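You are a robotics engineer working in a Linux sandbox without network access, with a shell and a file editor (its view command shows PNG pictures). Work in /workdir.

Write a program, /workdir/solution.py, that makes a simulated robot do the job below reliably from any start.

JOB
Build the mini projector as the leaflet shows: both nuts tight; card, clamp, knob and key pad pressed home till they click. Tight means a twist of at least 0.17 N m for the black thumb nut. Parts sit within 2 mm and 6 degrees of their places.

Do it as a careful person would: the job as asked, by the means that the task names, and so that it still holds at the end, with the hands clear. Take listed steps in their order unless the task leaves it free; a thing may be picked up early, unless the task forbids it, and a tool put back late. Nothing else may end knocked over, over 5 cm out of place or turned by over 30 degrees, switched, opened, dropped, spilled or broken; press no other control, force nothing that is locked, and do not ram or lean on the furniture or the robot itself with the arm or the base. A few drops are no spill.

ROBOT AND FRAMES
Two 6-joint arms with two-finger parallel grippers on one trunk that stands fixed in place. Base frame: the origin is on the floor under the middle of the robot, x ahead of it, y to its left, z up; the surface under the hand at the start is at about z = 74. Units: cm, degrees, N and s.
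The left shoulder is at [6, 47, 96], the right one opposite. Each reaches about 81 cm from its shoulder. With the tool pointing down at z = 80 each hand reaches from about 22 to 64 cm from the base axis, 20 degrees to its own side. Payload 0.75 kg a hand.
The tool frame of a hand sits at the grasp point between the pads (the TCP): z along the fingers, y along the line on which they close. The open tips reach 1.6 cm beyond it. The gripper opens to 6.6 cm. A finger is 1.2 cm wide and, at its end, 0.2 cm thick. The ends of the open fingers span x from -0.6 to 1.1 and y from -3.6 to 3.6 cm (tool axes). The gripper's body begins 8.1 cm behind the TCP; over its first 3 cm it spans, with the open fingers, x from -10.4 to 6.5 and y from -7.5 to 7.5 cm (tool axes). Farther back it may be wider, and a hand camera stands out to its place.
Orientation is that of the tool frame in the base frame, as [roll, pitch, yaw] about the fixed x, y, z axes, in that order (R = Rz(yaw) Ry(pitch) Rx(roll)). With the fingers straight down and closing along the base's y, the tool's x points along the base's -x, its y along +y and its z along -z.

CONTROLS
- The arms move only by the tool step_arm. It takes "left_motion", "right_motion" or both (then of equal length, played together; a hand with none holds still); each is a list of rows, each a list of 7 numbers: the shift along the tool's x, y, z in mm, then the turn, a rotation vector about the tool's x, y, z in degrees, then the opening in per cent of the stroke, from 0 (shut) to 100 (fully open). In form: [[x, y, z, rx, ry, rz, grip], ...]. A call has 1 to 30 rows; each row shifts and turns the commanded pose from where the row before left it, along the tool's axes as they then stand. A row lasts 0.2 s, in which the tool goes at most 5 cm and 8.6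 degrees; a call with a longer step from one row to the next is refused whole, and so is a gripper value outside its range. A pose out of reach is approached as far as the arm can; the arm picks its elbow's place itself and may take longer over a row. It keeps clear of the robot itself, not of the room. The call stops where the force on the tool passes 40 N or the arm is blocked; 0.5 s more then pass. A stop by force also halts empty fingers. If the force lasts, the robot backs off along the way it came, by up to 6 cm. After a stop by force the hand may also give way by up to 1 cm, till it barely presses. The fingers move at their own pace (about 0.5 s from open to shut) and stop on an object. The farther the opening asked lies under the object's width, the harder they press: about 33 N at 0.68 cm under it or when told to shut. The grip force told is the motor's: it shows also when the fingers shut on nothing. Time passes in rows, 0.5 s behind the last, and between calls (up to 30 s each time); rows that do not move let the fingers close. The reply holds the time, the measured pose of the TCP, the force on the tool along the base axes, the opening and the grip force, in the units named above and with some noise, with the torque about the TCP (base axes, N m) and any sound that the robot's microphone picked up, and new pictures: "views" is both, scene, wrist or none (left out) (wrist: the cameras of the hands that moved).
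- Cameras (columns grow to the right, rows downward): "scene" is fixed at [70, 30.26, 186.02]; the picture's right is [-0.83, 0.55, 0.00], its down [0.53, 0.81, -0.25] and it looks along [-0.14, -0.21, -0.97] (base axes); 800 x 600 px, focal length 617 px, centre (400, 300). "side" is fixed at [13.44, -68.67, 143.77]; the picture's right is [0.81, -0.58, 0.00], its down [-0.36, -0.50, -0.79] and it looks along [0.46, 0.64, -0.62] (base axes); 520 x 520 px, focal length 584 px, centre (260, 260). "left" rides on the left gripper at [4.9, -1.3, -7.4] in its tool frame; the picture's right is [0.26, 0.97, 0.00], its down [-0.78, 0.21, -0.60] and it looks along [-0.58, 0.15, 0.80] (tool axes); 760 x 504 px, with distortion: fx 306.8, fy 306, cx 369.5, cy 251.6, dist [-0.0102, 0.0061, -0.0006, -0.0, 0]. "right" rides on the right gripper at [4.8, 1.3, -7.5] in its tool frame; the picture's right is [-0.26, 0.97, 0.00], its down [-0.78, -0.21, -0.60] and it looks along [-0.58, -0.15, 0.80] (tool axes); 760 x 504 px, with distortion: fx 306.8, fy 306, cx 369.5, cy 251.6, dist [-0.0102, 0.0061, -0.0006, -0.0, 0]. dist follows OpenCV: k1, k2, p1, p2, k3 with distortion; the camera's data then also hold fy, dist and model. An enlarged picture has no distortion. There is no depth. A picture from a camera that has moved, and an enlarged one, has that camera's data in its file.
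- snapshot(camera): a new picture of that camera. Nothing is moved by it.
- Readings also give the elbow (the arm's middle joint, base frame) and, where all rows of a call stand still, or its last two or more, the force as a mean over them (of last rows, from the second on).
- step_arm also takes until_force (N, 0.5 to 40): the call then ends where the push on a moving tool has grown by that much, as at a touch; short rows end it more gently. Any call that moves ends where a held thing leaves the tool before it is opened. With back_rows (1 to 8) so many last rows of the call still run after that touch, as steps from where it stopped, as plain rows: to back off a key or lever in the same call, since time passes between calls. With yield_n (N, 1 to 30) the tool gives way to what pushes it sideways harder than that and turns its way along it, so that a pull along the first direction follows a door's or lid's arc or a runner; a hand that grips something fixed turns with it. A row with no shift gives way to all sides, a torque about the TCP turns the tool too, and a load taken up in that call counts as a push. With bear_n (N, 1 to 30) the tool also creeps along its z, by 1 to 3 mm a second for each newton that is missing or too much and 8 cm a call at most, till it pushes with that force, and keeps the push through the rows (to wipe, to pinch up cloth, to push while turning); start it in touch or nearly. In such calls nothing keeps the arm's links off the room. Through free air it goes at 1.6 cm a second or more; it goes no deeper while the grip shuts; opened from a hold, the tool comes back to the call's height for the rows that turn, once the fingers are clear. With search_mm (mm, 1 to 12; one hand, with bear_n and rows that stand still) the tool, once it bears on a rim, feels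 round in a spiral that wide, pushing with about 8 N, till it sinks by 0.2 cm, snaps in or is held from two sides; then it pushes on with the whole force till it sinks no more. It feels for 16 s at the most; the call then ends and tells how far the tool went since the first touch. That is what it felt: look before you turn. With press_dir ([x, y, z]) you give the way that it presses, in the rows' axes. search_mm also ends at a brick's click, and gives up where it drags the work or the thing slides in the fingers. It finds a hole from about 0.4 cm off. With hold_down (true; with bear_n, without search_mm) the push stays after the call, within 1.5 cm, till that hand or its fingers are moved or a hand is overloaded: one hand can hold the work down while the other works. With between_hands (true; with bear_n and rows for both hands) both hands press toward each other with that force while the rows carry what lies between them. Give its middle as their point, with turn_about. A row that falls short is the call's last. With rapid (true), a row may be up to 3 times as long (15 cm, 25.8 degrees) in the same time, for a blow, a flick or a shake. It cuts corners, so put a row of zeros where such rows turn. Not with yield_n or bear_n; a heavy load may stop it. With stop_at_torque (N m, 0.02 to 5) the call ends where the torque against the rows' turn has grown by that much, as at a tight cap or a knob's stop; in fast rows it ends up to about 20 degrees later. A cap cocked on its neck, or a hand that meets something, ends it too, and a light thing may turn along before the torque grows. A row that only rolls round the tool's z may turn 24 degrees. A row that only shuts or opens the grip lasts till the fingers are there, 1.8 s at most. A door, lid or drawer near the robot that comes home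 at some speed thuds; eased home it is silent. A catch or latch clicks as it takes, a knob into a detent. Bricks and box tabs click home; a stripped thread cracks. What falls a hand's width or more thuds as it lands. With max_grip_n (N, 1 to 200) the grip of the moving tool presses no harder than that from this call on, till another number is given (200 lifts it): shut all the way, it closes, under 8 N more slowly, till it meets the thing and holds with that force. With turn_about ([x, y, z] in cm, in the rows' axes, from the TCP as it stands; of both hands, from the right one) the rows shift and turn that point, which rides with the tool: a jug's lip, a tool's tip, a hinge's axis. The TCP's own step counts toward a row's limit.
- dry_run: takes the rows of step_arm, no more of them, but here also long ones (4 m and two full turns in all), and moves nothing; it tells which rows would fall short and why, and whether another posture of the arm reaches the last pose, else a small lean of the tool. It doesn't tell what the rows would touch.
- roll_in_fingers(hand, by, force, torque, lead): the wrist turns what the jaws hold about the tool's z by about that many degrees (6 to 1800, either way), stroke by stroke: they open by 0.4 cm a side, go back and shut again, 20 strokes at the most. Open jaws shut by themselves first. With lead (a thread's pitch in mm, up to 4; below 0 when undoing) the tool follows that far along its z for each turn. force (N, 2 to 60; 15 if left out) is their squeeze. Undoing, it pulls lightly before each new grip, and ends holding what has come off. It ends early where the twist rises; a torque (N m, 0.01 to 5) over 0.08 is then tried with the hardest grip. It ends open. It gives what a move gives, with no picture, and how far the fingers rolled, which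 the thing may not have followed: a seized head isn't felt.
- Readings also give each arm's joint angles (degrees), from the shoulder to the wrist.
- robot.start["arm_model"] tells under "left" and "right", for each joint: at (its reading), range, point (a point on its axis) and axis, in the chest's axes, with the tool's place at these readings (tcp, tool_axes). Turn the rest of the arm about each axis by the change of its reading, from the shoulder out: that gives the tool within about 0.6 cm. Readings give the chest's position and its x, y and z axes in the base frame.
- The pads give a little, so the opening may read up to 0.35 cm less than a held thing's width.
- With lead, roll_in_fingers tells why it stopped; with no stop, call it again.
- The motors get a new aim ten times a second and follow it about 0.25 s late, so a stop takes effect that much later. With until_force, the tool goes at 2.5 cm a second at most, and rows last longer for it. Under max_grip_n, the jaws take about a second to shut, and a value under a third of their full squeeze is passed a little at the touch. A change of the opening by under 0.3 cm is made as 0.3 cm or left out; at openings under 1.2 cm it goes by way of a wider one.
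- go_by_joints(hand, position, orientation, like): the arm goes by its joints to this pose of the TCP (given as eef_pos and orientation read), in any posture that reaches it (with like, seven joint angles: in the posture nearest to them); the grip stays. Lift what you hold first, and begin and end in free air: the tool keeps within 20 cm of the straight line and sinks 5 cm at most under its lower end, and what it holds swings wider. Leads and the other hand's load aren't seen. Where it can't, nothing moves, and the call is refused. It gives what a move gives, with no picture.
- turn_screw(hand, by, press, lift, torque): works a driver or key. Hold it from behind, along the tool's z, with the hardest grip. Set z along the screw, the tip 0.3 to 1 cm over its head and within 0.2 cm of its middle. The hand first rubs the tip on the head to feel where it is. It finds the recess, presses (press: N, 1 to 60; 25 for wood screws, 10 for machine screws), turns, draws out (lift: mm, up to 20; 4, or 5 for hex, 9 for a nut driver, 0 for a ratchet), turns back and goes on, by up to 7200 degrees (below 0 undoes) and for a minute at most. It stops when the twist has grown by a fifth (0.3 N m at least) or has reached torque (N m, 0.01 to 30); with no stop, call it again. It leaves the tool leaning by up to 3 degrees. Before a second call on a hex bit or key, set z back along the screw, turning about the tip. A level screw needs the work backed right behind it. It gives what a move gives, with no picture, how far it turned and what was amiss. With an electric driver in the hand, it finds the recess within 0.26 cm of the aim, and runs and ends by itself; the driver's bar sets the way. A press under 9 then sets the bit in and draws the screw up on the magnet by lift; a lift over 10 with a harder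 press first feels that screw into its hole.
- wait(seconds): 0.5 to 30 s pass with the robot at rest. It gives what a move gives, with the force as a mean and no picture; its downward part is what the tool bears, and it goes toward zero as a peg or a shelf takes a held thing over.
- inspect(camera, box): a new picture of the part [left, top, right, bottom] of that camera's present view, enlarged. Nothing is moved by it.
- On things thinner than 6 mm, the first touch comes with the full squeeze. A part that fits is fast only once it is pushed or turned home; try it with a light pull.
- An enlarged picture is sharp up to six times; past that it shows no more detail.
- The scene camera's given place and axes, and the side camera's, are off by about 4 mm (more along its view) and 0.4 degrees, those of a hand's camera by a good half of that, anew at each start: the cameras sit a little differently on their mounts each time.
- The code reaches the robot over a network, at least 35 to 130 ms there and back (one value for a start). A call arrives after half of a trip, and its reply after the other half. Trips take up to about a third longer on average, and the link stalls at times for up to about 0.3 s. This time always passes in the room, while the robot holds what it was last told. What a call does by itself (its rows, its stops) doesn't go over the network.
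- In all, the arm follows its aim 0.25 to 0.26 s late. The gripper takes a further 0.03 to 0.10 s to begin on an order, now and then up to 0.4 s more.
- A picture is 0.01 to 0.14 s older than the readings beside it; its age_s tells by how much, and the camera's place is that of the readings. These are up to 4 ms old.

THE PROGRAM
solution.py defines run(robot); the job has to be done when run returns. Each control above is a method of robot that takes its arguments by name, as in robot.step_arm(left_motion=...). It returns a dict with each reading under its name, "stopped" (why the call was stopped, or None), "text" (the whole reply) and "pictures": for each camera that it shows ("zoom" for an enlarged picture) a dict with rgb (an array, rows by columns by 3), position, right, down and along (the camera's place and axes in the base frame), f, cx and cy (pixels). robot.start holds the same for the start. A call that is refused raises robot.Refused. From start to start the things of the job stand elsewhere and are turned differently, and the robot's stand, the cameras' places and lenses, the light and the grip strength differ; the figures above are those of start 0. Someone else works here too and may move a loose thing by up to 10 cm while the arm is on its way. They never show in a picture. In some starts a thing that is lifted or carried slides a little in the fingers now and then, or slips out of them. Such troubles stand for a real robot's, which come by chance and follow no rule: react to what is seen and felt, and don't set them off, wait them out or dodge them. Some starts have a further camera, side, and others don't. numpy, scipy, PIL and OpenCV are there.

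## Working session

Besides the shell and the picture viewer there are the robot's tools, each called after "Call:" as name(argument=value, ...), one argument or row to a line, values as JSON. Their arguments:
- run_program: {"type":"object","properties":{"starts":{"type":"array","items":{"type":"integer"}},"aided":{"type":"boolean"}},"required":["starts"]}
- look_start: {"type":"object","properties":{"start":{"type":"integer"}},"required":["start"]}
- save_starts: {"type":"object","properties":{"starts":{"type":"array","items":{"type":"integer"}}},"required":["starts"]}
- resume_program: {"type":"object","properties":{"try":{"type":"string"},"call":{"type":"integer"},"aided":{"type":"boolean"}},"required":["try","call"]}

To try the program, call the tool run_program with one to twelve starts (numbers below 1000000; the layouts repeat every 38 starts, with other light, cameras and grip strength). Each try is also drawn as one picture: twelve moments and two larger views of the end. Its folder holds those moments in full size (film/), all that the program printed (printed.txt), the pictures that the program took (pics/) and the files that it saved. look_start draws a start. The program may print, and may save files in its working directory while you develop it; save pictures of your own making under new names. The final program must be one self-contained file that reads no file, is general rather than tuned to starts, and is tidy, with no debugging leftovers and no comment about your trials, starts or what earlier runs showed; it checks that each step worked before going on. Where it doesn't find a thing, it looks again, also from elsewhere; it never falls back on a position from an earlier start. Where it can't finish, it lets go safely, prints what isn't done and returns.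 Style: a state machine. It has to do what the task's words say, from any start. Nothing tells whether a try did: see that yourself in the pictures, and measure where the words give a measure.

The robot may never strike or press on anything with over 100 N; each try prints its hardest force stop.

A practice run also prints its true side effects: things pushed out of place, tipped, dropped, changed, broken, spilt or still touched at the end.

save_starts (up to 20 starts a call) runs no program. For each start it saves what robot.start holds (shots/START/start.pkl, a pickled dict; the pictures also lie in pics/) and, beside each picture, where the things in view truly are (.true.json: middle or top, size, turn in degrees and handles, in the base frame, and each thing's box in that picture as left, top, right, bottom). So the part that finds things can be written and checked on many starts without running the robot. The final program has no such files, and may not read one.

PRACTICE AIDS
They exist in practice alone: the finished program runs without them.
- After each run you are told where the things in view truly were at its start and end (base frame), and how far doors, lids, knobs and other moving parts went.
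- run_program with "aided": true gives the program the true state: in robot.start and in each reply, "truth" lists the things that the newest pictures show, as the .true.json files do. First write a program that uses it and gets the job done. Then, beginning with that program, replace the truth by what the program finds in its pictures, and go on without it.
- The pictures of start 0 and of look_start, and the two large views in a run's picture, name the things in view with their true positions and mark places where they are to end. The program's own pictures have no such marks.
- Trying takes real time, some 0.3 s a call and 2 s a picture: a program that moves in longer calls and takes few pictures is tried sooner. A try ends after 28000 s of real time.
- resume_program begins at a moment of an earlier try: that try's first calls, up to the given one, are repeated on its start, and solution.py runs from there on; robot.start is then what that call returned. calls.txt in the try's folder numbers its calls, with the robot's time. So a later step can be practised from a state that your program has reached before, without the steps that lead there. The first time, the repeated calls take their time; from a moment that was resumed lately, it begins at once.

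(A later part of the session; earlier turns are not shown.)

```bash
cd /workdir; cat src/40_vision.py src/45_match.py src/50_belief.py
```

```text
# ---------------------------------------------------------------- pictures and model fitting

class View:
    """A distortion-free picture and the frame of its camera (x right, y down, z ahead)."""

    def __init__(self, picture, camera):
        self.rgb = np.ascontiguousarray(picture["rgb"][..., :3])
        self.f = float(picture["f"])
        self.centre = np.array([picture["cx"], picture["cy"]], float) - 0.5
        self.size = np.array(self.rgb.shape[1::-1])
        self.camera, self.levels = camera, {}

    @property
    def pose(self):
        return self.camera.pose

    def pixels(self, local):
        return local[..., :2] / np.maximum(local[..., 2:], 0.05) * self.f + self.centre

    def project(self, points):
        return self.pixels(apply(inv(self.pose), points))

    def inside(self, uv, margin=2):
        return ((uv >= margin) & (uv <= self.size - 1 - margin)).all(-1)

    def on_plane(self, uv, z):
        """Where the rays of these pixels meet a level plane."""
        uv = np.asarray(uv, float)
        rays = np.concatenate([(uv - self.centre) / self.f, np.ones(uv.shape[:-1] + (1,))], -1) @ self.pose[:3, :3].T
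        return self.pose[:3, 3] + rays * ((z - self.pose[2, 3]) / np.minimum(rays[..., 2:], -1e-3))

    def scale_at(self, point):
        """Pixels to the centimetre at this place."""
        return self.f / max(1.0, apply(inv(self.pose), point)[2])

    def shrunk(self, factor):
        rgb = cv2.resize(self.rgb, None, fx=factor, fy=factor, interpolation=cv2.INTER_AREA)
        cx, cy = (self.centre + 0.5) * factor
        return View({"rgb": rgb, "f": self.f * factor, "cx": cx, "cy": cy}, self.camera)

    def tones(self, blur):
        """The picture's log colours, smoothed by so many pixels."""
        blur = round(blur * 2) / 2
        if blur not in self.levels:
            self.levels[blur] = tone(cv2.GaussianBlur(self.rgb.astype(np.float32), (0, 0), blur))
        return self.levels[blur]

    def departure(self):
        """Each pixel's tone less that of the blue table cloth."""
        tones = self.tones(0.5)
        some = tones[::3, ::3]
        blue = (some[..., 1] < -0.2) & (some[..., 2] < 0.1 - 0.25 * some[..., 1])
        return tones - (np.median(some[blue], axis=0) if blue.mean() > 0.03 else tone(CLOTH))

    def lookup(self, uv, blur):
        flat = uv.reshape(len(uv), -1, 2).astype(np.float32)
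        found = cv2.remap(self.tones(blur), flat, None, cv2.INTER_LINEAR, borderMode=cv2.BORDER_REPLICATE)
        return found.reshape(uv.shape[:-1] + (3,))


def camera_pose(picture):
    u, _, v = np.linalg.svd(np.array([picture["right"], picture["down"], picture["along"]], float).T)
    T = shift(*picture["position"])
    T[:3, :3] = u @ v
    return T


TONE_AXES = np.array([[0.45, 0.45, 0.45], [0.9, 0.0, -0.9], [-0.55, 1.1, -0.55]], np.float32)


def tone(rgb):
    """Lightness and two colour opponents, on a log scale so that light and colour cast are offsets."""
    logs = np.log(np.asarray(rgb, np.float32) + 10)
    return cv2.transform(logs, TONE_AXES) if logs.ndim == 3 else logs @ TONE_AXES.T


def cast(view, items, uv):
    """What the pixels would show of the (shape, pose) items: item index or -1, face, depth, colour."""
    rays = np.c_[(uv - view.centre) / view.f, np.ones(len(uv))].astype(np.float32)
    depth, owner, face = np.full(len(uv), np.inf, np.float32), np.full(len(uv), -1), np.zeros(len(uv), int)
    if not len(uv):
        return owner, face, depth, np.zeros((0, 3))
    u, v = np.ascontiguousarray(uv.T)
    to_camera = inv(view.pose)
    for k, (shape, pose) in enumerate(items):
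        T = to_camera @ pose
        local = apply(T, shape.vertices)
        corners, starts = view.pixels(local), shape.vertex_start[:-1]
        lows, highs = np.minimum.reduceat(corners, starts), np.maximum.reduceat(corners, starts)
        seen = (np.maximum.reduceat(local[:, 2], starts) > 0.1) & (lows < uv.max(0)).all(1) & (highs > uv.min(0)).all(1)
        normals = (shape.planes[:, :3] @ T[:3, :3].T).astype(np.float32)
        outside = (shape.planes[:, 3] - normals @ T[:3, 3]).astype(np.float32)
        for s in np.flatnonzero(seen):
            index = np.flatnonzero((u >= lows[s, 0]) & (u <= highs[s, 0]) & (v >= lows[s, 1]) & (v <= highs[s, 1]))
            if not len(index):
                continue
            a, b = shape.face_start[s], shape.face_start[s + 1]
            slope = normals[a:b] @ rays[index].T
            reach = -outside[a:b, None] / np.where(slope == 0, 1e-9, slope)
            entry = np.where(slope < 0, reach, -np.inf)
            near = entry.max(0)
            hit = (near < np.where(slope < 0, np.inf, reach).min(0)) & (near > 0) & (near < depth[index] - 1e-3)
            index = index[hit]
            depth[index], owner[index], face[index] = near[hit], k, a + entry[:, hit].argmax(0)
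    colour = np.tile(np.array(CLOTH, float), (len(uv), 1))
    for k, (shape, pose) in enumerate(items):
        faces = face[owner == k]
        colour[owner == k] = shape.colours[faces] * (0.68 + 0.32 * shape.planes[faces, :3] @ pose[2, :3])[:, None]
    return owner, face, depth, colour


class Outline:
    """The edges of a posed shape that a view should show, with the colour step expected across each."""

    def __init__(self, view, shape, pose, others, limit, side=1.3, only=None):
        T = inv(view.pose) @ pose
        facing = ((inv(T)[:3, 3] - shape.samples)[:, None] * shape.normals).sum(2) > 0
        local = apply(T, shape.samples)
        uv = view.pixels(local)
        wanted = np.where(shape.smooth, facing[:, 0] != facing[:, 1], facing.any(1))
        if only is not None:
            wanted &= only(shape.samples)
        index = np.flatnonzero(wanted & (local[:, 2] > 1) & view.inside(uv, 3))
        index = index[thin(len(index), 3 * limit)]
        local, uv = local[index], uv[index]
        run = view.pixels(local + 0.01 * shape.tangents[index] @ T[:3, :3].T) - uv
        normal = unit(run[:, ::-1] * [1, -1])
        owner, face, _, colour = cast(view, [(shape, pose)] + others, np.vstack([uv - side * normal, uv + side * normal]))
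        solid = np.digitize(face, shape.face_start).reshape(2, -1)
        own = (owner == 0).reshape(2, -1) & (solid == np.digitize(shape.links[index, 2], shape.face_start))
        tones = tone(colour).reshape(2, -1, 3)
        step = tones[1] - tones[0]
        strength = np.linalg.norm(step, axis=1)
        lengthwise = np.linalg.norm(run, axis=1) * local[:, 2] / view.f > 0.002
        keep = np.flatnonzero(own.any(0) & (strength > 0.1) & lengthwise)
        keep = keep[thin(len(keep), limit)]
        self.view, self.index, self.uv, self.normal = view, index[keep], uv[keep], normal[keep]
        self.step, self.strength = unit(step[keep]).astype(np.float32), strength[keep]
        self.weight = np.clip(self.strength / 0.4, 0.3, 1.5)
        self.scale = view.f / local[keep, 2]
        axes = view.pose[:3, :3].T
        slide = (axes[None, :2] - (local[keep, :2] / local[keep, 2:])[:, :, None] * axes[2]) * self.scale[:, None, None]
        lever = (shape.samples[self.index] - shape.centre) @ pose[:3, :3].T
        self.motion = np.concatenate([slide, np.cross(lever[:, None], slide)], 2)

    def response(self, uv, blur):
        """How well the picture shows each edge at its places uv (edges x places x 2), from 0 to 1."""
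        reach = self.normal[:, None] * (0.5 + blur)
        seen = self.view.lookup(uv + reach, blur) - self.view.lookup(uv - reach, blur)
        agree = np.maximum(np.einsum("nkc,nc->nk", seen, self.step), 0)
        agree *= agree ** 2 / (np.einsum("nkc,nkc->nk", seen, seen) + 1e-6)
        return agree ** 2 / (agree ** 2 + (0.03 + 0.2 * self.strength[:, None]) ** 2), agree


def thin(count, limit):
    return np.arange(count) if count <= limit else np.sort(np.random.default_rng(0).choice(count, limit, False))


def nudged(shape, pose, delta):
    """The pose shifted, and turned about the shape's centre, in the frame's own axes."""
    centre = apply(pose, shape.centre)
    return shift(*centre) @ from_twist(delta) @ shift(*-centre) @ pose


def offset(shape, start, pose):
    centre = apply(start, shape.centre)
    return to_twist(shift(*-centre) @ pose @ inv(start) @ shift(*centre))


def spread(move, rise, tilt, spin):
    """Covariance of a pose from its deviations: level and upright in cm, tilt and spin in degrees."""
    return np.diag(np.square([move, move, rise, tilt * DEG, tilt * DEG, spin * DEG]))


def rough_poses(view, shape, pose, cov, others, count, only=None):
    """The few best alignments found by an annealed search through the prior."""
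    edges = Outline(view, shape, pose, others, 160, only=only)
    if len(edges.uv) < 8:
        return []
    root = np.linalg.cholesky(cov)
    motion = (edges.motion @ root).astype(np.float32)
    cells = 20
    cell = max(1.0, 3.0 * np.sqrt((motion ** 2).sum(2)).max(1).mean() / cells)
    grid = np.stack(np.meshgrid(*[np.arange(-cells, cells + 1)] * 2), -1).reshape(-1, 2).astype(np.float32) * cell
    places = edges.uv[:, None].astype(np.float32) + grid
    width = 2 * cells + 1
    patch = (edges.response(places, max(1.0, 0.5 * cell))[0] * (edges.weight / edges.weight.sum())[:, None])
    patch = patch.reshape(-1, width).astype(np.float32)
    wide = cv2.blur(cv2.dilate(patch, np.ones((3, 3), np.uint8)), (3, 3))
    base = (np.arange(len(motion)) * width * width).astype(np.int32)
    steps_u, steps_v = motion[:, 0].T / cell, motion[:, 1].T / cell

    def rate(trials, table):
        u = np.clip(trials @ steps_u + (cells + 0.5), 0, width - 1).astype(np.int32)
        v = np.clip(trials @ steps_v + (cells + 0.5), 0, width - 1).astype(np.int32)
        return table.ravel().take(base + v * width + u).sum(1) - 0.004 * (trials ** 2).sum(1)

    rng = np.random.default_rng(1)
    metric = np.einsum("nia,nib->ab", motion, motion) / len(motion) / cell ** 2
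    trials = (rng.standard_normal((2500, 6)) * 1.25).astype(np.float32)
    trials[0] = 0
    for size, table, kept in ((None, wide, 40), (1.5, wide, 16), (0.9, patch, 8), (0.5, patch, count)):
        if size:
            jitter = np.linalg.cholesky(np.linalg.inv(metric / size ** 2 + 4 * np.eye(6)))
            copies = np.repeat(trials, 1000 // len(trials), 0)
            trials = np.vstack([trials, copies + rng.standard_normal(copies.shape) @ jitter.T]).astype(np.float32)
        scores = rate(trials, table)
        best = []
        while len(best) < kept and scores.max() > -1:
            best.append((scores.max(), trials[scores.argmax()]))
            apart = trials - best[-1][1]
            scores[((apart @ metric) * apart).sum(1) < 9] = -1
        trials = np.array([t for _, t in best])
    return [nudged(shape, pose, root @ t) for score, t in best if score > 0.72 * best[0][0]]


class Fit:
    """A fitted pose with its covariance, the prior it began from, and a merit: about the share of edges found."""

    def __init__(self, pose, cov=None, start=None, prior=None, merit=0.0):
        self.pose, self.cov, self.start, self.prior, self.merit = pose, cov, start, prior, merit


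def edge_matches(edges, reach):
    """Candidate places along each edge's normal and how strongly the picture supports them."""
    pitch = max(0.5, reach / 12)
    steps = np.arange(-reach, reach + 0.01, pitch)
    level, raw = edges.response(edges.uv[:, None] + steps[None, :, None] * edges.normal[:, None], max(1.0, pitch))
    before, middle, after = raw[:, :-2], raw[:, 1:-1], raw[:, 2:]
    peak = (middle >= before) & (middle > after)
    fine = 0.5 * (before - after) / np.minimum(before - 2 * middle + after, -1e-6)
    return steps[1:-1] + pitch * np.where(peak, fine, 0), level[:, 1:-1] * peak


def refine(view, shape, pose, start, cov, others, reaches, limit=400, only=None):
    """Robust least squares on the edges, with the prior (start, cov)."""
    prior = np.linalg.inv(cov)
    for reach in reaches:
        edges = Outline(view, shape, pose, others, limit, only=only)
        if len(edges.uv) < 8:
            return Fit(pose)
        places, support = edge_matches(edges, reach)
        rows = np.einsum("ni,nia->na", edges.normal, edges.motion)
        weight, slack = edges.weight, 0.7 + 0.008 * edges.scale
        drift, delta = offset(shape, start, pose), np.zeros(6)
        for width in np.geomspace(max(reach / 2.5, 1.0), max(reach / 8, 0.5), 7):
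            sigma = np.maximum(width, slack)
            error = places - (rows @ delta)[:, None]
            odds = support * np.exp(-0.5 * (error / sigma[:, None]) ** 2)
            total = odds.sum(1)
            w = weight * total / (total + 0.15) / sigma ** 2 * min(1.0, 100 / len(rows))
            info = (rows.T * w) @ rows + prior
            pull = (odds * error).sum(1) / (total + 1e-9)
            delta = delta + np.linalg.solve(info, rows.T @ (w * pull) - prior @ (drift + delta))
        pose = nudged(shape, pose, delta)
    drift = offset(shape, start, pose)
    quality = float((weight * odds.max(1)).sum() / weight.sum())
    return Fit(pose, np.linalg.inv(info), start, cov, quality * len(rows) / (len(rows) + 10) - 0.002 * drift @ prior @ drift)


def fit(view, shape, start, cov, others=(), riders=(), count=3, only=None):
    """Aligns a shape with the view. Others stay where they are; riders move with the shape."""
    def context(pose):
        return list(others) + [(s, pose @ T) for s, T in riders]

    rough = rough_poses(view, shape, start, cov, context(start), count, only)
    tried = [refine(view, shape, T, start, cov, context(T), (9,), 200, only) for T in rough]
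    if not tried:
        return Fit(start)
    best = max(tried, key=lambda f: f.merit)
    return refine(view, shape, best.pose, start, cov, context(best.pose), (6, 3.5), only=only)


# ---------------------------------------------------------------- telling things from the cloth and from each other

def squash(departure):
    """Colour departures pressed into the unit ball, with shade counting for little."""
    departure = departure * np.array([0.22, 1, 1], np.float32)
    return departure / np.sqrt((departure ** 2).sum(-1, keepdims=True) + 0.09)


def silhouette(view, items, margin=0):
    mask = np.zeros(view.rgb.shape[:2], np.uint8)
    for shape, pose in items:
        local = apply(inv(view.pose) @ pose, shape.vertices)
        uv = np.clip(view.pixels(local), -2e4, 2e4).astype(np.int32)
        for a, b in zip(shape.vertex_start, shape.vertex_start[1:]):
            if local[a:b, 2].min() > 0.3:
                cv2.fillConvexPoly(mask, cv2.convexHull(uv[a:b]), 1)
    return cv2.dilate(mask, np.ones((2 * margin + 1,) * 2, np.uint8)) > 0


def table_outline(view):
    """The corners, in the base frame, of as much of the table as the view shows."""
    cloth = (np.linalg.norm(view.departure[..., 1:], axis=2) < 0.16).astype(np.uint8)
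    cloth = cv2.morphologyEx(cloth, cv2.MORPH_OPEN, np.ones((7, 7), np.uint8))
    _, labels, stats, _ = cv2.connectedComponentsWithStats(cloth)
    wide = 1 + np.flatnonzero(stats[1:, 4] >= 0.15 * stats[1:, 4].max(initial=1))
    rows, columns = np.nonzero(np.isin(labels, wide)[::2, ::2])
    points = view.on_plane(2.0 * np.c_[columns, rows], TABLE)[:, :2]
    return points[np.abs(points - (50, 0)).max(1) < 80]


def pixel_grid(low, high):
    return np.stack(np.meshgrid(np.arange(low[0], high[0]), np.arange(low[1], high[1])), -1).astype(float)


class Matcher:
    """Slides drawings of posed shapes over the free part of a view."""

    def __init__(self, view, free):
        self.view, self.pad = view, int(view.size.max() // 3)
        self.seen = squash(view.departure) * free[..., None]
        signal = np.dstack([2 * self.seen, -1.0 * free]).astype(np.float32)
        self.signal = np.pad(signal, ((self.pad,) * 2, (self.pad,) * 2, (0, 0)))

    def slide(self, parts, pose, reach):
        """The best pose within reach (pixels) and how much of the picture the parts explain there."""
        view, items = self.view, [(shape, pose @ T) for shape, T in parts]
        corners = np.vstack([view.project(apply(T, shape.vertices)) for shape, T in items])
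        low = np.maximum(np.floor(corners.min(0)).astype(int), reach - self.pad)
        high = np.minimum(np.ceil(corners.max(0)).astype(int) + 1, view.size + self.pad - reach)
        if (high <= low).any():
            return 0.0, pose
        grid = pixel_grid(low, high)
        drawing = squash(tone(cast(view, items, grid.reshape(-1, 2))[3]) - tone(CLOTH)).reshape(grid.shape[:2] + (3,))
        drawing = np.dstack([drawing, (drawing ** 2).sum(2)]).astype(np.float32)
        (left, top), (right, bottom) = low + self.pad - reach, high + self.pad + reach
        _, gain, _, step = cv2.minMaxLoc(cv2.matchTemplate(self.signal[top:bottom, left:right], drawing, cv2.TM_CCORR))
        centre = apply(pose, parts[0][0].centre)
        return gain, shift(*view.on_plane(view.project(centre) + step - reach, centre[2]) - centre) @ pose


def likeness(view, shape, pose, others):
    """How well the picture's colours agree with the shape's, from 0 to 1."""
    corners = view.project(apply(pose, shape.vertices))
    uv = np.random.default_rng(0).uniform(corners.min(0), corners.max(0), (900, 2))
    uv = uv[view.inside(uv)]
    owner, _, _, colour = cast(view, [(shape, pose)] + others, uv)
    columns, rows = np.round(uv[owner == 0]).astype(int).T
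    if len(rows) < 10:
        return 0.0
    error = squash(view.departure[rows, columns]) - squash(tone(colour[owner == 0]) - tone(CLOTH))
    return float(np.exp(-(error ** 2).sum(1) / 0.25).mean())


# ---------------------------------------------------------------- one Kalman filter for arms, cameras and things

class Belief:
    """The joint uncertainty of all frames, six error terms each."""

    def __init__(self):
        self.frames, self.cov = [], np.zeros((0, 0))

    def enrol(self, frame):
        self.frames.append(frame)
        self.cov = np.pad(self.cov, (0, 6))
        return slice(len(self.cov) - 6, len(self.cov))

    def update(self, H, innovation, noise):
        gain = np.linalg.solve(H @ self.cov @ H.T + noise, H @ self.cov).T
        self.cov -= gain @ H @ self.cov
        self.cov = (self.cov + self.cov.T) / 2
        change = gain @ innovation
        for frame in self.frames:
            frame.correct(change[frame.slot])


class Frame:
    """A pose relative to a parent frame. Its errors are a shift and a turn in the parent's axes."""

    def __init__(self, belief, parent, local, cov):
        self.belief, self.parent, self.local = belief, parent, local
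        self.slot = belief.enrol(self)
        self.loosen(cov)

    @property
    def pose(self):
        return self.parent.pose @ self.local if self.parent else self.local

    def attach(self, parent, pose, cov):
        self.parent, self.local = parent, inv(parent.pose) @ pose if parent else pose
        self.fade(0.0, cov)

    def loosen(self, cov):
        self.belief.cov[self.slot, self.slot] += cov

    def fade(self, keep, cov):
        self.belief.cov[self.slot] *= keep
        self.belief.cov[:, self.slot] *= keep
        self.loosen((1 - keep ** 2) * cov)

    def correct(self, change):
        origin = self.local[:3, 3]
        self.local = shift(*origin) @ from_twist(change) @ shift(*-origin) @ self.local

    def sway(self):
        """The twist about the base origin that each error term gives this frame."""
        H = self.parent.sway() if self.parent else np.zeros((6, len(self.belief.cov)))
        H[:, self.slot] += adjoint((self.parent.pose if self.parent else np.eye(4)) @ shift(*self.local[:3, 3]))
        return H

    def rides_on(self, other):
        return self.parent is not None and (self.parent is other or self.parent.rides_on(other))


class Joints(Frame):
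    """An arm's tool as its joints place it. Its errors are the offsets of the joint readings."""

    BENDING = np.array([0.0, 0.0, 0.05, 0.35, 0.4, 0.0])

    def __init__(self, belief, hand):
        super().__init__(belief, None, np.eye(4), np.diag(np.square(np.array([0.9, 0.6, 0.7, 1.6, 1.0, 1.4]) * DEG)))
        self.hand, self.offsets, self.read, self.bend = hand, np.zeros(6), np.zeros(6), np.zeros(6)

    def take(self, read):
        self.read, self.bend = read, self.BENDING * gravity_torques(self.hand, read)
        self.correct(np.zeros(6))

    def correct(self, change):
        self.offsets = self.offsets + change / DEG
        self.local = forward(self.hand, self.read + self.offsets + self.bend)

    def sway(self):
        H = np.zeros((6, len(self.belief.cov)))
        H[:, self.slot] = adjoint(shift(*self.local[:3, 3])) @ jacobian(self.hand, self.read + self.offsets)
        return H
```

```bash
cd /workdir; cat src/55_arm.py src/60_sight.py
```

```text
# ---------------------------------------------------------------- arms

RUN_IN = 1.2


class Trouble(Exception):
    """A step did not work out; the state machine looks again and retries."""


def pose_of(reply, hand):
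    T = shift(*reply[hand + "_eef_pos"])
    T[:3, :3] = Rotation.from_euler("xyz", reply[hand + "_orientation"], degrees=True).as_matrix()
    return T


def line(A, B, step=2.5):
    """Poses from A (left out) to B, slowing toward the end."""
    distance, angle = gap(A, B)
    count = math.ceil(1.5 * max(distance / step, angle / 6.0, 0.1))
    return [blend(A, B, 1 - (1 - (i + 1) / count) ** 1.5) for i in range(count)]


class Arm:
    """Moves the true tool pose, making up for the joints' offsets, sag and friction."""

    SAG = np.array([0.0, -0.115, -0.14, -0.8, -0.8, 0.0])
    FRICTION = np.array([0.25, 0.7, 0.4, 0.12, 0.15, 0.3])
    STICKY = np.array([0.2, 0.2, 0.2, 0.06, 0.06, 0.3])
    RUN_UP = np.array([0.35, 0.4, 0.35, 0.25, 0.25, 0.6])
    STIFFNESS = np.array([2.0, 4.3, 2.1, 0.43, 1.0, 0.3])
    FLEX = spread(0.025, 0.025, 0.1, 0.06)

    def __init__(self, robot, belief, hand):
        self.robot, self.hand = robot, hand
        self.joints = Joints(belief, hand)
        self.tool = Frame(belief, self.joints, np.eye(4), self.FLEX)
        self.aim, self.grip, self.heard = None, FULL_OPENING, ""
        self.way, self.bias, self.slant, self.height = np.ones(6), np.zeros(3), np.zeros(6), 0.0
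        self.calibrated = self.parked = False
        self.adrift = True
        self.take(robot.start)
        self.mount = inv(pose_of(robot.start, hand)) @ camera_pose(robot.start["pictures"][hand])
        self.camera = Frame(belief, self.tool, self.mount, spread(0.2, 0.25, 0.15, 0.15))

    @property
    def pose(self):
        return self.tool.pose

    def hand_items(self):
        return [(jaws(round(self.opening, 1)), self.pose), (PALM, self.pose)]

    def link_items(self):
        frames = link_frames(self.hand, self.joints.read)
        return [(UPPER_LINK, frames[1]), (FORE_LINK, frames[2])]

    def take(self, reply):
        self.reply, self.opening = reply, reply[self.hand + "_opening"]
        self.force = np.array(reply.get(self.hand + "_mean force", reply[self.hand + "_contact_force"]))
        self.twist = -self.pose[:3, 2] @ reply[self.hand + "_wrist_torque"]
        self.heard += reply["text"]
        read = inverse(self.hand, pose_of(reply, self.hand))
        told = np.delete(reply[self.hand + "_joint angles"], 2)
        self.follow(read if np.abs(read - told).max() < 3 else told)
        if reply["stopped"]:
            sag = self.SAG * gravity_torques(self.hand, self.joints.read)
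            self.aim = forward(self.hand, self.joints.read + sag - np.clip(sag, -self.FRICTION, self.FRICTION))
            self.bias, self.adrift = np.zeros(3), True
        return reply

    def follow(self, read):
        before = self.joints.pose
        self.joints.take(read)
        distance, angle = gap(before, self.joints.pose)
        keep = math.exp(-distance / 25 - angle / 60)
        self.tool.fade(keep, self.FLEX)
        self.tool.local = from_twist(keep * to_twist(self.tool.local))

    def angles(self, pose):
        """The joint readings at which the tool truly has this pose."""
        q = inverse(self.hand, pose @ inv(self.tool.local))
        if np.isnan(q).any():
            raise Trouble("a pose is out of reach")
        return q - self.joints.offsets - Joints.BENDING * gravity_torques(self.hand, q)

    def aim_for(self, q):
        """The pose to command so that the joints, turning the way they do, come to rest at these readings."""
        return shift(*self.bias) @ forward(self.hand, q + self.SAG * gravity_torques(self.hand, q) + self.FRICTION * self.way)

    def row(self, step):
        self.aim = self.aim @ from_twist(step)
        return [*step[:3] * 10, *step[3:] / DEG, min(100.0, 100 * self.grip / FULL_OPENING)]

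    def rows_to(self, aims):
        rows = []
        for target in aims:
            distance, angle = gap(self.aim, target)
            for left in range(math.ceil(max(distance / 4.8, angle / 8.3, 0.5)), 0, -1):
                rows.append(self.row(to_twist(inv(self.aim) @ target) / left))
        return rows

    def roll_rows(self, degrees, pace):
        count = math.ceil(abs(degrees) / pace)
        return [self.row(np.r_[0, 0, 0, 0, 0, degrees / count * DEG]) for _ in range(count)]

    def play(self, rows, **options):
        """Runs rows; returns why they were stopped, if they were."""
        self.parked = False
        for first in range(0, len(rows), 30):
            motion = {self.hand + "_motion": np.array(rows[first:first + 30]).tolist()}
            if self.take(self.robot.step_arm(**motion, **options))["stopped"]:
                break
        return self.reply["stopped"]

    def send(self, aims, **options):
        if self.play(self.rows_to(aims), **options):
            raise Trouble("the %s arm %s" % (self.hand, self.reply["stopped"]))

    def jump(self, pose):
        """Goes by the joints through free air. That makes the commanded pose known again, as it is not after a stop."""
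        q, self.bias = self.angles(pose), np.zeros(3)
        aim = self.aim_for(q)
        angles = Rotation.from_matrix(aim[:3, :3]).as_euler("xyz", degrees=True)
        reply = self.robot.go_by_joints(hand=self.hand, position=aim[:3, 3].tolist(), orientation=angles.tolist(),
                                        like=np.insert(q, 2, 0).tolist())
        self.aim, self.adrift = aim, False
        self.take(reply)

    def aims_along(self, path):
        """Commands for a path of joint readings. A joint that would have to turn back only a little stays."""
        expected, aims = self.joints.read, []
        for q in path:
            moves = ((q - expected) * self.way > 0) | (np.abs(q - expected) > self.STICKY)
            self.way = np.where(moves, np.sign(q - expected), self.way)
            expected = np.where(moves, q, expected)
            aims.append(self.aim_for(expected))
        return aims

    def glide(self, poses, **options):
        """Follows true tool poses."""
        self.send(self.aims_along([self.angles(pose) for pose in poses]), **options)

    def leaning(self, pose, force):
        """The command that keeps the tool at a pose while it bears straight down with this force."""
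        q = self.angles(pose)
        torques = -force * jacobian(self.hand, q)[2] / 100
        self.way = np.where(np.abs(torques) > 0.3 * self.STIFFNESS * self.FRICTION, np.sign(torques), self.way)
        return self.aim_for(q + torques / self.STIFFNESS)

    def slanted(self, gate, height):
        return self.angles(raised(gate, height)) - np.clip(height / RUN_IN, 0, 1.4) * self.slant

    def line_up(self, gate, path, scale=1.0):
        """Follows a path to above a gate pose and starts down toward it. Each joint gets a run-up, so that it
        keeps turning one way from here on and its friction stays the same."""
        natural = self.angles(gate) - self.angles(raised(gate, RUN_IN))
        way = np.where(np.abs(natural) > 0.06, np.sign(natural), self.way)
        self.slant, self.height = scale * way * np.maximum(self.RUN_UP - np.abs(natural), 0), 1.5 * RUN_IN
        aims = self.aims_along([self.angles(pose) - 1.4 * self.slant for pose in path + [raised(gate, self.height)]])
        self.way = way
        self.creep(gate, RUN_IN, 0.8, aims)

    def creep(self, gate, height, gain=0.0, lead=(), **options):
        """Sinks to this height over the gate, and learns with this gain how far the tool falls short of its aim."""
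        heights = np.linspace(self.height, height, 1 + max(2, math.ceil(abs(self.height - height) / 0.35)))[1:]
        self.height = height
        self.send([*lead] + [self.aim_for(self.slanted(gate, h)) for h in heights], **options)
        error = forward(self.hand, self.slanted(gate, height))[:3, 3] - forward(self.hand, self.joints.read)[:3, 3]
        note("servo", self, error)
        if np.linalg.norm(error) < (1.2 if lead else 0.6):
            self.bias = self.bias + gain * error

    def miss(self, pose, point=(0, 0, TIP)):
        """How far a point that rides on the tool is from where this tool pose would put it."""
        return apply(pose, point) - apply(self.pose, point)

    def set_grip(self, opening, **options):
        self.grip = min(max(opening, 0.0), FULL_OPENING)
        self.send([self.aim] * 2, **options)


# ---------------------------------------------------------------- what is where

ON_TABLE = spread(3.0, 0.02, 0.1, 20)
TUMBLED = spread(3.0, 0.3, 5, 20)
IN_HOLDER = spread(0.05, 0.02, 0.8, 0.8)


def model_error(ray, radius):
    """The covariance that blur and small faults of a model leave in a pose, for a thing of this size at this ray."""
    blur = 0.008 + 0.0006 * np.linalg.norm(ray)
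    cov = np.diag(np.square([blur] * 3 + [0.08 * DEG + blur / radius] * 3))
    cov[:3, :3] += np.outer(ray, ray) * (blur / radius) ** 2
    cov[3:, 3:] += (np.eye(3) - np.outer(unit(ray), unit(ray))) * (1.5 * blur / radius) ** 2
    return cov


class Thing(Frame):
    def __init__(self, belief, name):
        super().__init__(belief, None, np.eye(4), np.zeros((6, 6)))
        self.become(name)
        self.found = self.seated = False
        self.grip, self.moves, self.shunned = None, 0, []

    def become(self, name):
        self.name, self.kind, self.shape = name, KINDS[name], KINDS[name].shape

    @property
    def host(self):
        return self.parent if isinstance(self.parent, Thing) else None

    @property
    def held(self):
        return self.parent is not None and not self.host

    @property
    def known(self):
        return self.found and (not self.host or self.host.known)

    @property
    def centre(self):
        return apply(self.pose, self.shape.centre)


class World:
    """The things on the table, and the looks that find them and keep the arms' calibration."""

    def __init__(self, robot):
        self.robot, self.belief = robot, Belief()
        self.arms = {hand: Arm(robot, self.belief, hand) for hand in HANDS}
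        self.cameras = {hand: arm.camera for hand, arm in self.arms.items()}
        self.cameras["scene"] = Frame(self.belief, None, camera_pose(robot.start["pictures"]["scene"]), spread(0.4, 0.8, 0.4, 0.4))
        self.things = [Thing(self.belief, name) for name in list(KINDS) + list(PAIRS) if name != "projector"]
        self.table, self.reserved = np.zeros((0, 2), np.float32), []
        for holder in self.things:
            for name, site in holder.kind.sites:
                thing = next(t for t in self.missing() if t.name == name)
                thing.attach(holder, site, IN_HOLDER)
                thing.found = True

    def named(self, name):
        return next(thing for thing in self.things if thing.name == name)

    def missing(self):
        return [thing for thing in self.things if not thing.found]

    def riders(self, frame):
        return [thing for thing in self.things if thing.found and thing.rides_on(frame)]

    def load(self, thing):
        """What rides on a thing, as (shape, pose in the thing's frame)."""
        return [(rider.shape, inv(thing.pose) @ rider.pose) for rider in self.riders(thing)]

    def forget(self, thing):
        thing.attach(None, thing.pose, TUMBLED)
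        thing.found = thing.seated = False

    def close_up(self, chassis):
        """Once the cover is on, the chassis and all that it holds count as one thing."""
        self.things = [thing for thing in self.things if not thing.rides_on(chassis)]
        chassis.become("projector")

    def obstacles(self, *without):
        left_out = [thing for frame in without for thing in [frame] + self.riders(frame)]
        return [(PLATFORM, np.eye(4))] + [(t.shape, t.pose) for t in self.things if t.known and t not in left_out]

    def occluders(self, view, *without):
        items = self.obstacles(*without)
        for arm in self.arms.values():
            items += arm.hand_items() + ([] if arm.camera is view.camera else arm.link_items())
        return items

    def room(self, points, *without):
        """How far places on the table (... x 2) are from every thing and from the table's edge."""
        points = np.concatenate([points, np.zeros(points.shape[:-1] + (1,))], -1)
        sides = ConvexHull(self.table).equations
        room = -(points[..., :2] @ sides[:, :2].T + sides[:, 2]).max(-1) - 1
        for shape, pose in self.obstacles(*without) + self.reserved:
            points[..., 2] = apply(pose, shape.centre)[2]
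            outside = np.abs(apply(inv(pose), points) - shape.centre) - (shape.high - shape.centre)
            room = np.minimum(room, np.linalg.norm(np.maximum(outside, 0), axis=-1))
        return room

    def view(self, eye, centre=None, radius=0.0):
        """A new picture from a camera, enlarged round a place if one is given."""
        picture, camera = self.robot.start["pictures"][eye], self.cameras[eye]
        size = np.array(picture["rgb"].shape[1::-1])
        low, span = np.zeros(2), size
        if centre is not None:
            whole = View(picture, camera)
            span = size * np.clip(2 * max(radius, 5.6) * whole.scale_at(centre) / size[1], 1 / 6, 1)
            low = np.clip(whole.project(centre) - span / 2, 0, size - span)
        corners = [int(round(v)) for v in (*low, *(low + span))]
        return View(self.robot.inspect(camera=eye, box=corners)["pictures"]["zoom"], camera)

    # -- measuring known things

    def lever(self, camera, frame, shape):
        """How the error terms move a shape, about its centre, as the camera sees it."""
        return adjoint(shift(*-apply(frame.pose, shape.centre))) @ (frame.sway() - camera.sway())

    def doubt(self, camera, frame, shape):
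        H = self.lever(camera, frame, shape)
        return H @ self.belief.cov @ H.T

    def absorb(self, camera, frame, shape, found):
        """Feeds what a fit adds to its prior into the filter. A thing that has clearly moved is loosened first."""
        posterior = np.linalg.inv(found.cov)
        noise = np.linalg.inv(posterior - 0.999 * np.linalg.inv(found.prior))
        seen = offset(shape, frame.pose, found.start) + noise @ posterior @ offset(shape, found.start, found.pose)
        noise = noise + model_error(apply(frame.pose, shape.centre) - camera.pose[:3, 3], shape.radius)
        if isinstance(frame, Thing) and seen @ np.linalg.solve(self.doubt(camera, frame, shape) + noise, seen) > 30:
            frame.loosen(spread(0.5, 0.5, 5, 5) if frame.parent else spread(0.5, 0.01, 0.05, 5))
        self.belief.update(self.lever(camera, frame, shape), seen, noise)

    def measure(self, view, thing, slacks=((0.1, 1),), least=0.27):
        """Fits a known thing in a view, allowing in turn for each slack (cm, degrees). True if it was seen."""
        others, riders, tried = self.occluders(view, thing), self.load(thing), []
        for move, spin in slacks:
            free = spread(move, move, spin, spin) if thing.parent else spread(move, 0.05, 0.3, spin)
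            if thing.held:
                pivot = adjoint(shift(*-thing.centre) @ thing.parent.pose @ shift(*PINCH))
                free = pivot @ np.diag(np.square([move, move / 3, move, spin * DEG / 3, spin * DEG, spin * DEG / 3])) @ pivot.T
            prior = 1.5 * self.doubt(view.camera, thing, thing.shape) + free
            tried.append(fit(view, thing.shape, thing.pose, prior, others, riders))
            if tried[-1].merit > least + 0.15:
                break
        found = max(tried, key=lambda f: f.merit)
        note("measure", thing, view, found)
        if found.merit > least:
            self.absorb(view.camera, thing, thing.shape, found)
        return found.merit > least

    def turned_round(self, view, thing):
        """Whether a lopsided thing on the table fits the view better the other way round."""
        others, prior = self.occluders(view, thing), spread(0.25, 0.05, 0.5, 3)
        flipped = shift(*thing.centre) @ turn(2, 180) @ shift(*-thing.centre) @ thing.pose
        as_is, other = (fit(view, thing.shape, pose, prior, others) for pose in (thing.pose, flipped))
        if other.merit > as_is.merit + 0.03:
            self.enter(thing, view.camera, other)
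        return other.merit > as_is.merit + 0.03

    def sits(self, view, thing, seat):
        """Whether a view shows a thing in its seat: True, False, or None where it does not tell."""
        others, riders = self.occluders(view, thing), self.load(thing)
        doubt = 1.5 * self.doubt(view.camera, thing.host, thing.host.shape)
        lever = adjoint(shift(*thing.host.centre - apply(seat, thing.shape.centre)))
        snug, loose = (fit(view, thing.shape, seat, lever @ doubt @ lever.T + free, others, riders)
                       for free in (spread(0.04, 0.03, 0.8, 0.8), spread(0.3, 0.5, 8, 8)))
        error = offset(thing.shape, seat, loose.pose)
        note("verify", thing, view, snug, loose, error)
        if snug.merit > max(0.25, loose.merit - 0.07):
            return True
        if loose.merit > 0.3 and (np.linalg.norm(error[:3]) > 0.25 or np.linalg.norm(error[3:5]) > 6 * DEG):
            thing.attach(thing.host, loose.pose, spread(0.2, 0.2, 3, 3))
            return False
        return None

    def measure_fingers(self, view, arm):
        """The fingers in the hand's own picture show how its camera is mounted."""
        shape = jaws(round(arm.opening, 2))
        prior = 1.5 * self.doubt(view.camera, arm.tool, shape) + spread(0.02, 0.02, 0.1, 0.1)
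        found = fit(view, shape, arm.pose, prior)
        note("fingers", arm, view, found)
        if found.merit > 0.4:
            self.absorb(view.camera, arm.tool, shape, found)

    # -- finding missing things

    def free_pixels(self, view):
        """Where the view shows the table with nothing known before it."""
        slab = Shape([Solid([(x, y, z) for x, y in self.table for z in (TABLE, TABLE + 0.1)], CLOTH, True)], 20)
        grid = pixel_grid((0, 0), view.size // 4 + 1) * 4
        places = view.on_plane(grid.reshape(-1, 2), TABLE)
        sides = slab.planes[np.abs(slab.planes[:, 2]) < 0.5]
        on_table = ((places @ sides[:, :3].T + sides[:, 3]).max(1) < -1).reshape(grid.shape[:2])
        on_table = np.kron(on_table, np.ones((4, 4), bool))[:view.size[1], :view.size[0]]
        margin = int(0.35 * view.scale_at(view.on_plane(view.size / 2, TABLE)) + 0.5)
        return on_table & ~silhouette(view, self.occluders(view), margin)

    def blobs(self, view, least):
        """Unexplained patches of at least this area (square cm), as (pixel, radius in cm)."""
        marked = (np.linalg.norm(view.departure[..., 1:], axis=2) > 0.19) & self.free_pixels(view)
        marked = cv2.morphologyEx(marked.astype(np.uint8), cv2.MORPH_OPEN, np.ones((3, 3), np.uint8))
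        _, _, stats, middles = cv2.connectedComponentsWithStats(marked)
        found = []
        for (_, _, width, height, area), uv in zip(stats[1:], middles[1:]):
            scale = view.scale_at(view.on_plane(uv, TABLE))
            if area > least * scale ** 2:
                found.append((uv, math.hypot(width, height) / 2 / scale))
        return found

    def guesses(self, view, direction, radius, names, tumbled):
        """What the blob in this direction may be, as (merit, name, fit, contents)."""
        def ground(z):
            return view.on_plane(view.project(direction), z)

        large = KINDS[names[0]].large
        small = view.shrunk(min(1.0, (2.0 if large else 5.5) / view.scale_at(ground(TABLE))))
        matcher, drawn = Matcher(small, self.free_pixels(small)), []
        reach = int((0.4 * radius + 0.7) * small.scale_at(ground(TABLE)))
        for name in names:
            kind, contents = KINDS[name], self.load(self.named(name))
            for rest, load in itertools.product(kind.rests if tumbled else kind.rests[:kind.usual],
                                                [contents, []] if name == "cradle" and contents else [contents]):
                span = 360 // sum(np.allclose((rest @ twin)[2, :3], rest[2, :3]) for twin in kind.twins)
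                for yaw in range(-20, 21, 5) if name == "leaflet" else range(0, span, 15):
                    pose = turn(2, yaw) @ rest
                    centre = apply(pose, kind.shape.centre)
                    pose = shift(*ground(centre[2]) - centre) @ pose
                    drawn.append((*matcher.slide([(kind.shape, np.eye(4))] + load, pose, reach), name, load))
        drawn.sort(key=lambda entry: -entry[0])
        chosen, others = [], self.occluders(view)
        for gain, pose, name, load in drawn:
            alike = [T for _, T, n, _ in chosen if n == name]
            fresh = all(gap(T, pose @ twin)[1] > 35 for T in alike for twin in KINDS[name].twins)
            if gain > 0.6 * drawn[0][0] > 0 and len(chosen) < 6 and len(alike) < 3 and fresh:
                chosen.append((gain / drawn[0][0], pose, name, load))
        results = []
        for share, pose, name, load in chosen:
            shape = KINDS[name].shape
            pose = matcher.slide([(shape, np.eye(4))] + load, pose, reach // 2)[1]
            centre = apply(pose, shape.centre)
            H = adjoint(shift(*-centre)) @ view.camera.sway()
            errors, ray = np.sqrt(np.diag(H @ self.belief.cov @ H.T)), np.r_[centre - view.pose[:3, 3], 0, 0, 0]
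            prior = spread(*[0.5 if large else 0.2] * 2, (4 if tumbled else 0.5) + errors[3:5].max() / DEG, 6)
            found = fit(view, shape, pose, prior + np.outer(ray, ray) * (errors[2] / ray[2]) ** 2, others, load, 2)
            colours = likeness(view, shape, found.pose, others + [(s, found.pose @ T) for s, T in load])
            note("guess", name, view, found, share, colours)
            results.append((found.merit * (0.5 + 0.5 * share) * (0.6 + 0.4 * colours), name, found, load))
        return results

    def lay(self, thing, pose):
        """Notes that a thing lies on the table, in the rest nearest to this pose."""
        twin, k = min(itertools.product(thing.kind.twins, range(len(thing.kind.rests))),
                      key=lambda pair: np.linalg.norm(thing.kind.rests[pair[1]][2, :3] - (pose @ pair[0])[2, :3]))
        level = turn(2, heading(pose @ twin @ inv(thing.kind.rests[k]))) @ thing.kind.rests[k] @ inv(twin)
        level = shift(*(apply(pose, thing.shape.centre) - apply(level, thing.shape.centre))[:2]) @ level
        thing.attach(None, level, ON_TABLE if k < thing.kind.usual and thing.name != "leaflet" else TUMBLED)
        thing.found = True

    def enter(self, thing, camera, found):
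        self.lay(thing, found.pose)
        self.absorb(camera, thing, thing.shape, found)

    def discover(self, eye, tumbled=False):
        """Looks for the missing things among what a camera shows on the table."""
        view = self.view(eye)
        if eye == "scene" and not len(self.table):
            self.table = cv2.convexHull(table_outline(view).astype(np.float32))[:, 0]
        for least, wanted in ((150, lambda t: t.name == "leaflet"), (40, lambda t: t.kind.large),
                              (1.2, lambda t: not t.kind.large), (1.2, lambda t: not t.kind.large)):
            names = list(dict.fromkeys(t.name for t in self.missing() if wanted(t)))
            guesses = []
            for uv, radius in self.blobs(view, least) if names else []:
                place = view.on_plane(uv, TABLE + 1.5)
                if least > 100:
                    guesses += self.guesses(view, place, radius, names, False)
                elif radius < 9 or least > 10:
                    guesses += self.guesses(self.view(eye, place, radius + 4), place, radius, names, tumbled)
            for merit, name, found, contents in sorted(guesses, key=lambda guess: -guess[0]):
                thing = next((t for t in self.missing() if t.name == name), None)
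                if thing and merit > 0.2 and found.pose[0, 3] > 17 and clearance(thing.shape, found.pose, self.obstacles()[1:]) > -0.3:
                    note("enter", name, view, found, merit)
                    self.enter(thing, view.camera, found)
                    for absent in [] if contents else self.riders(thing):
                        self.forget(absent)
```

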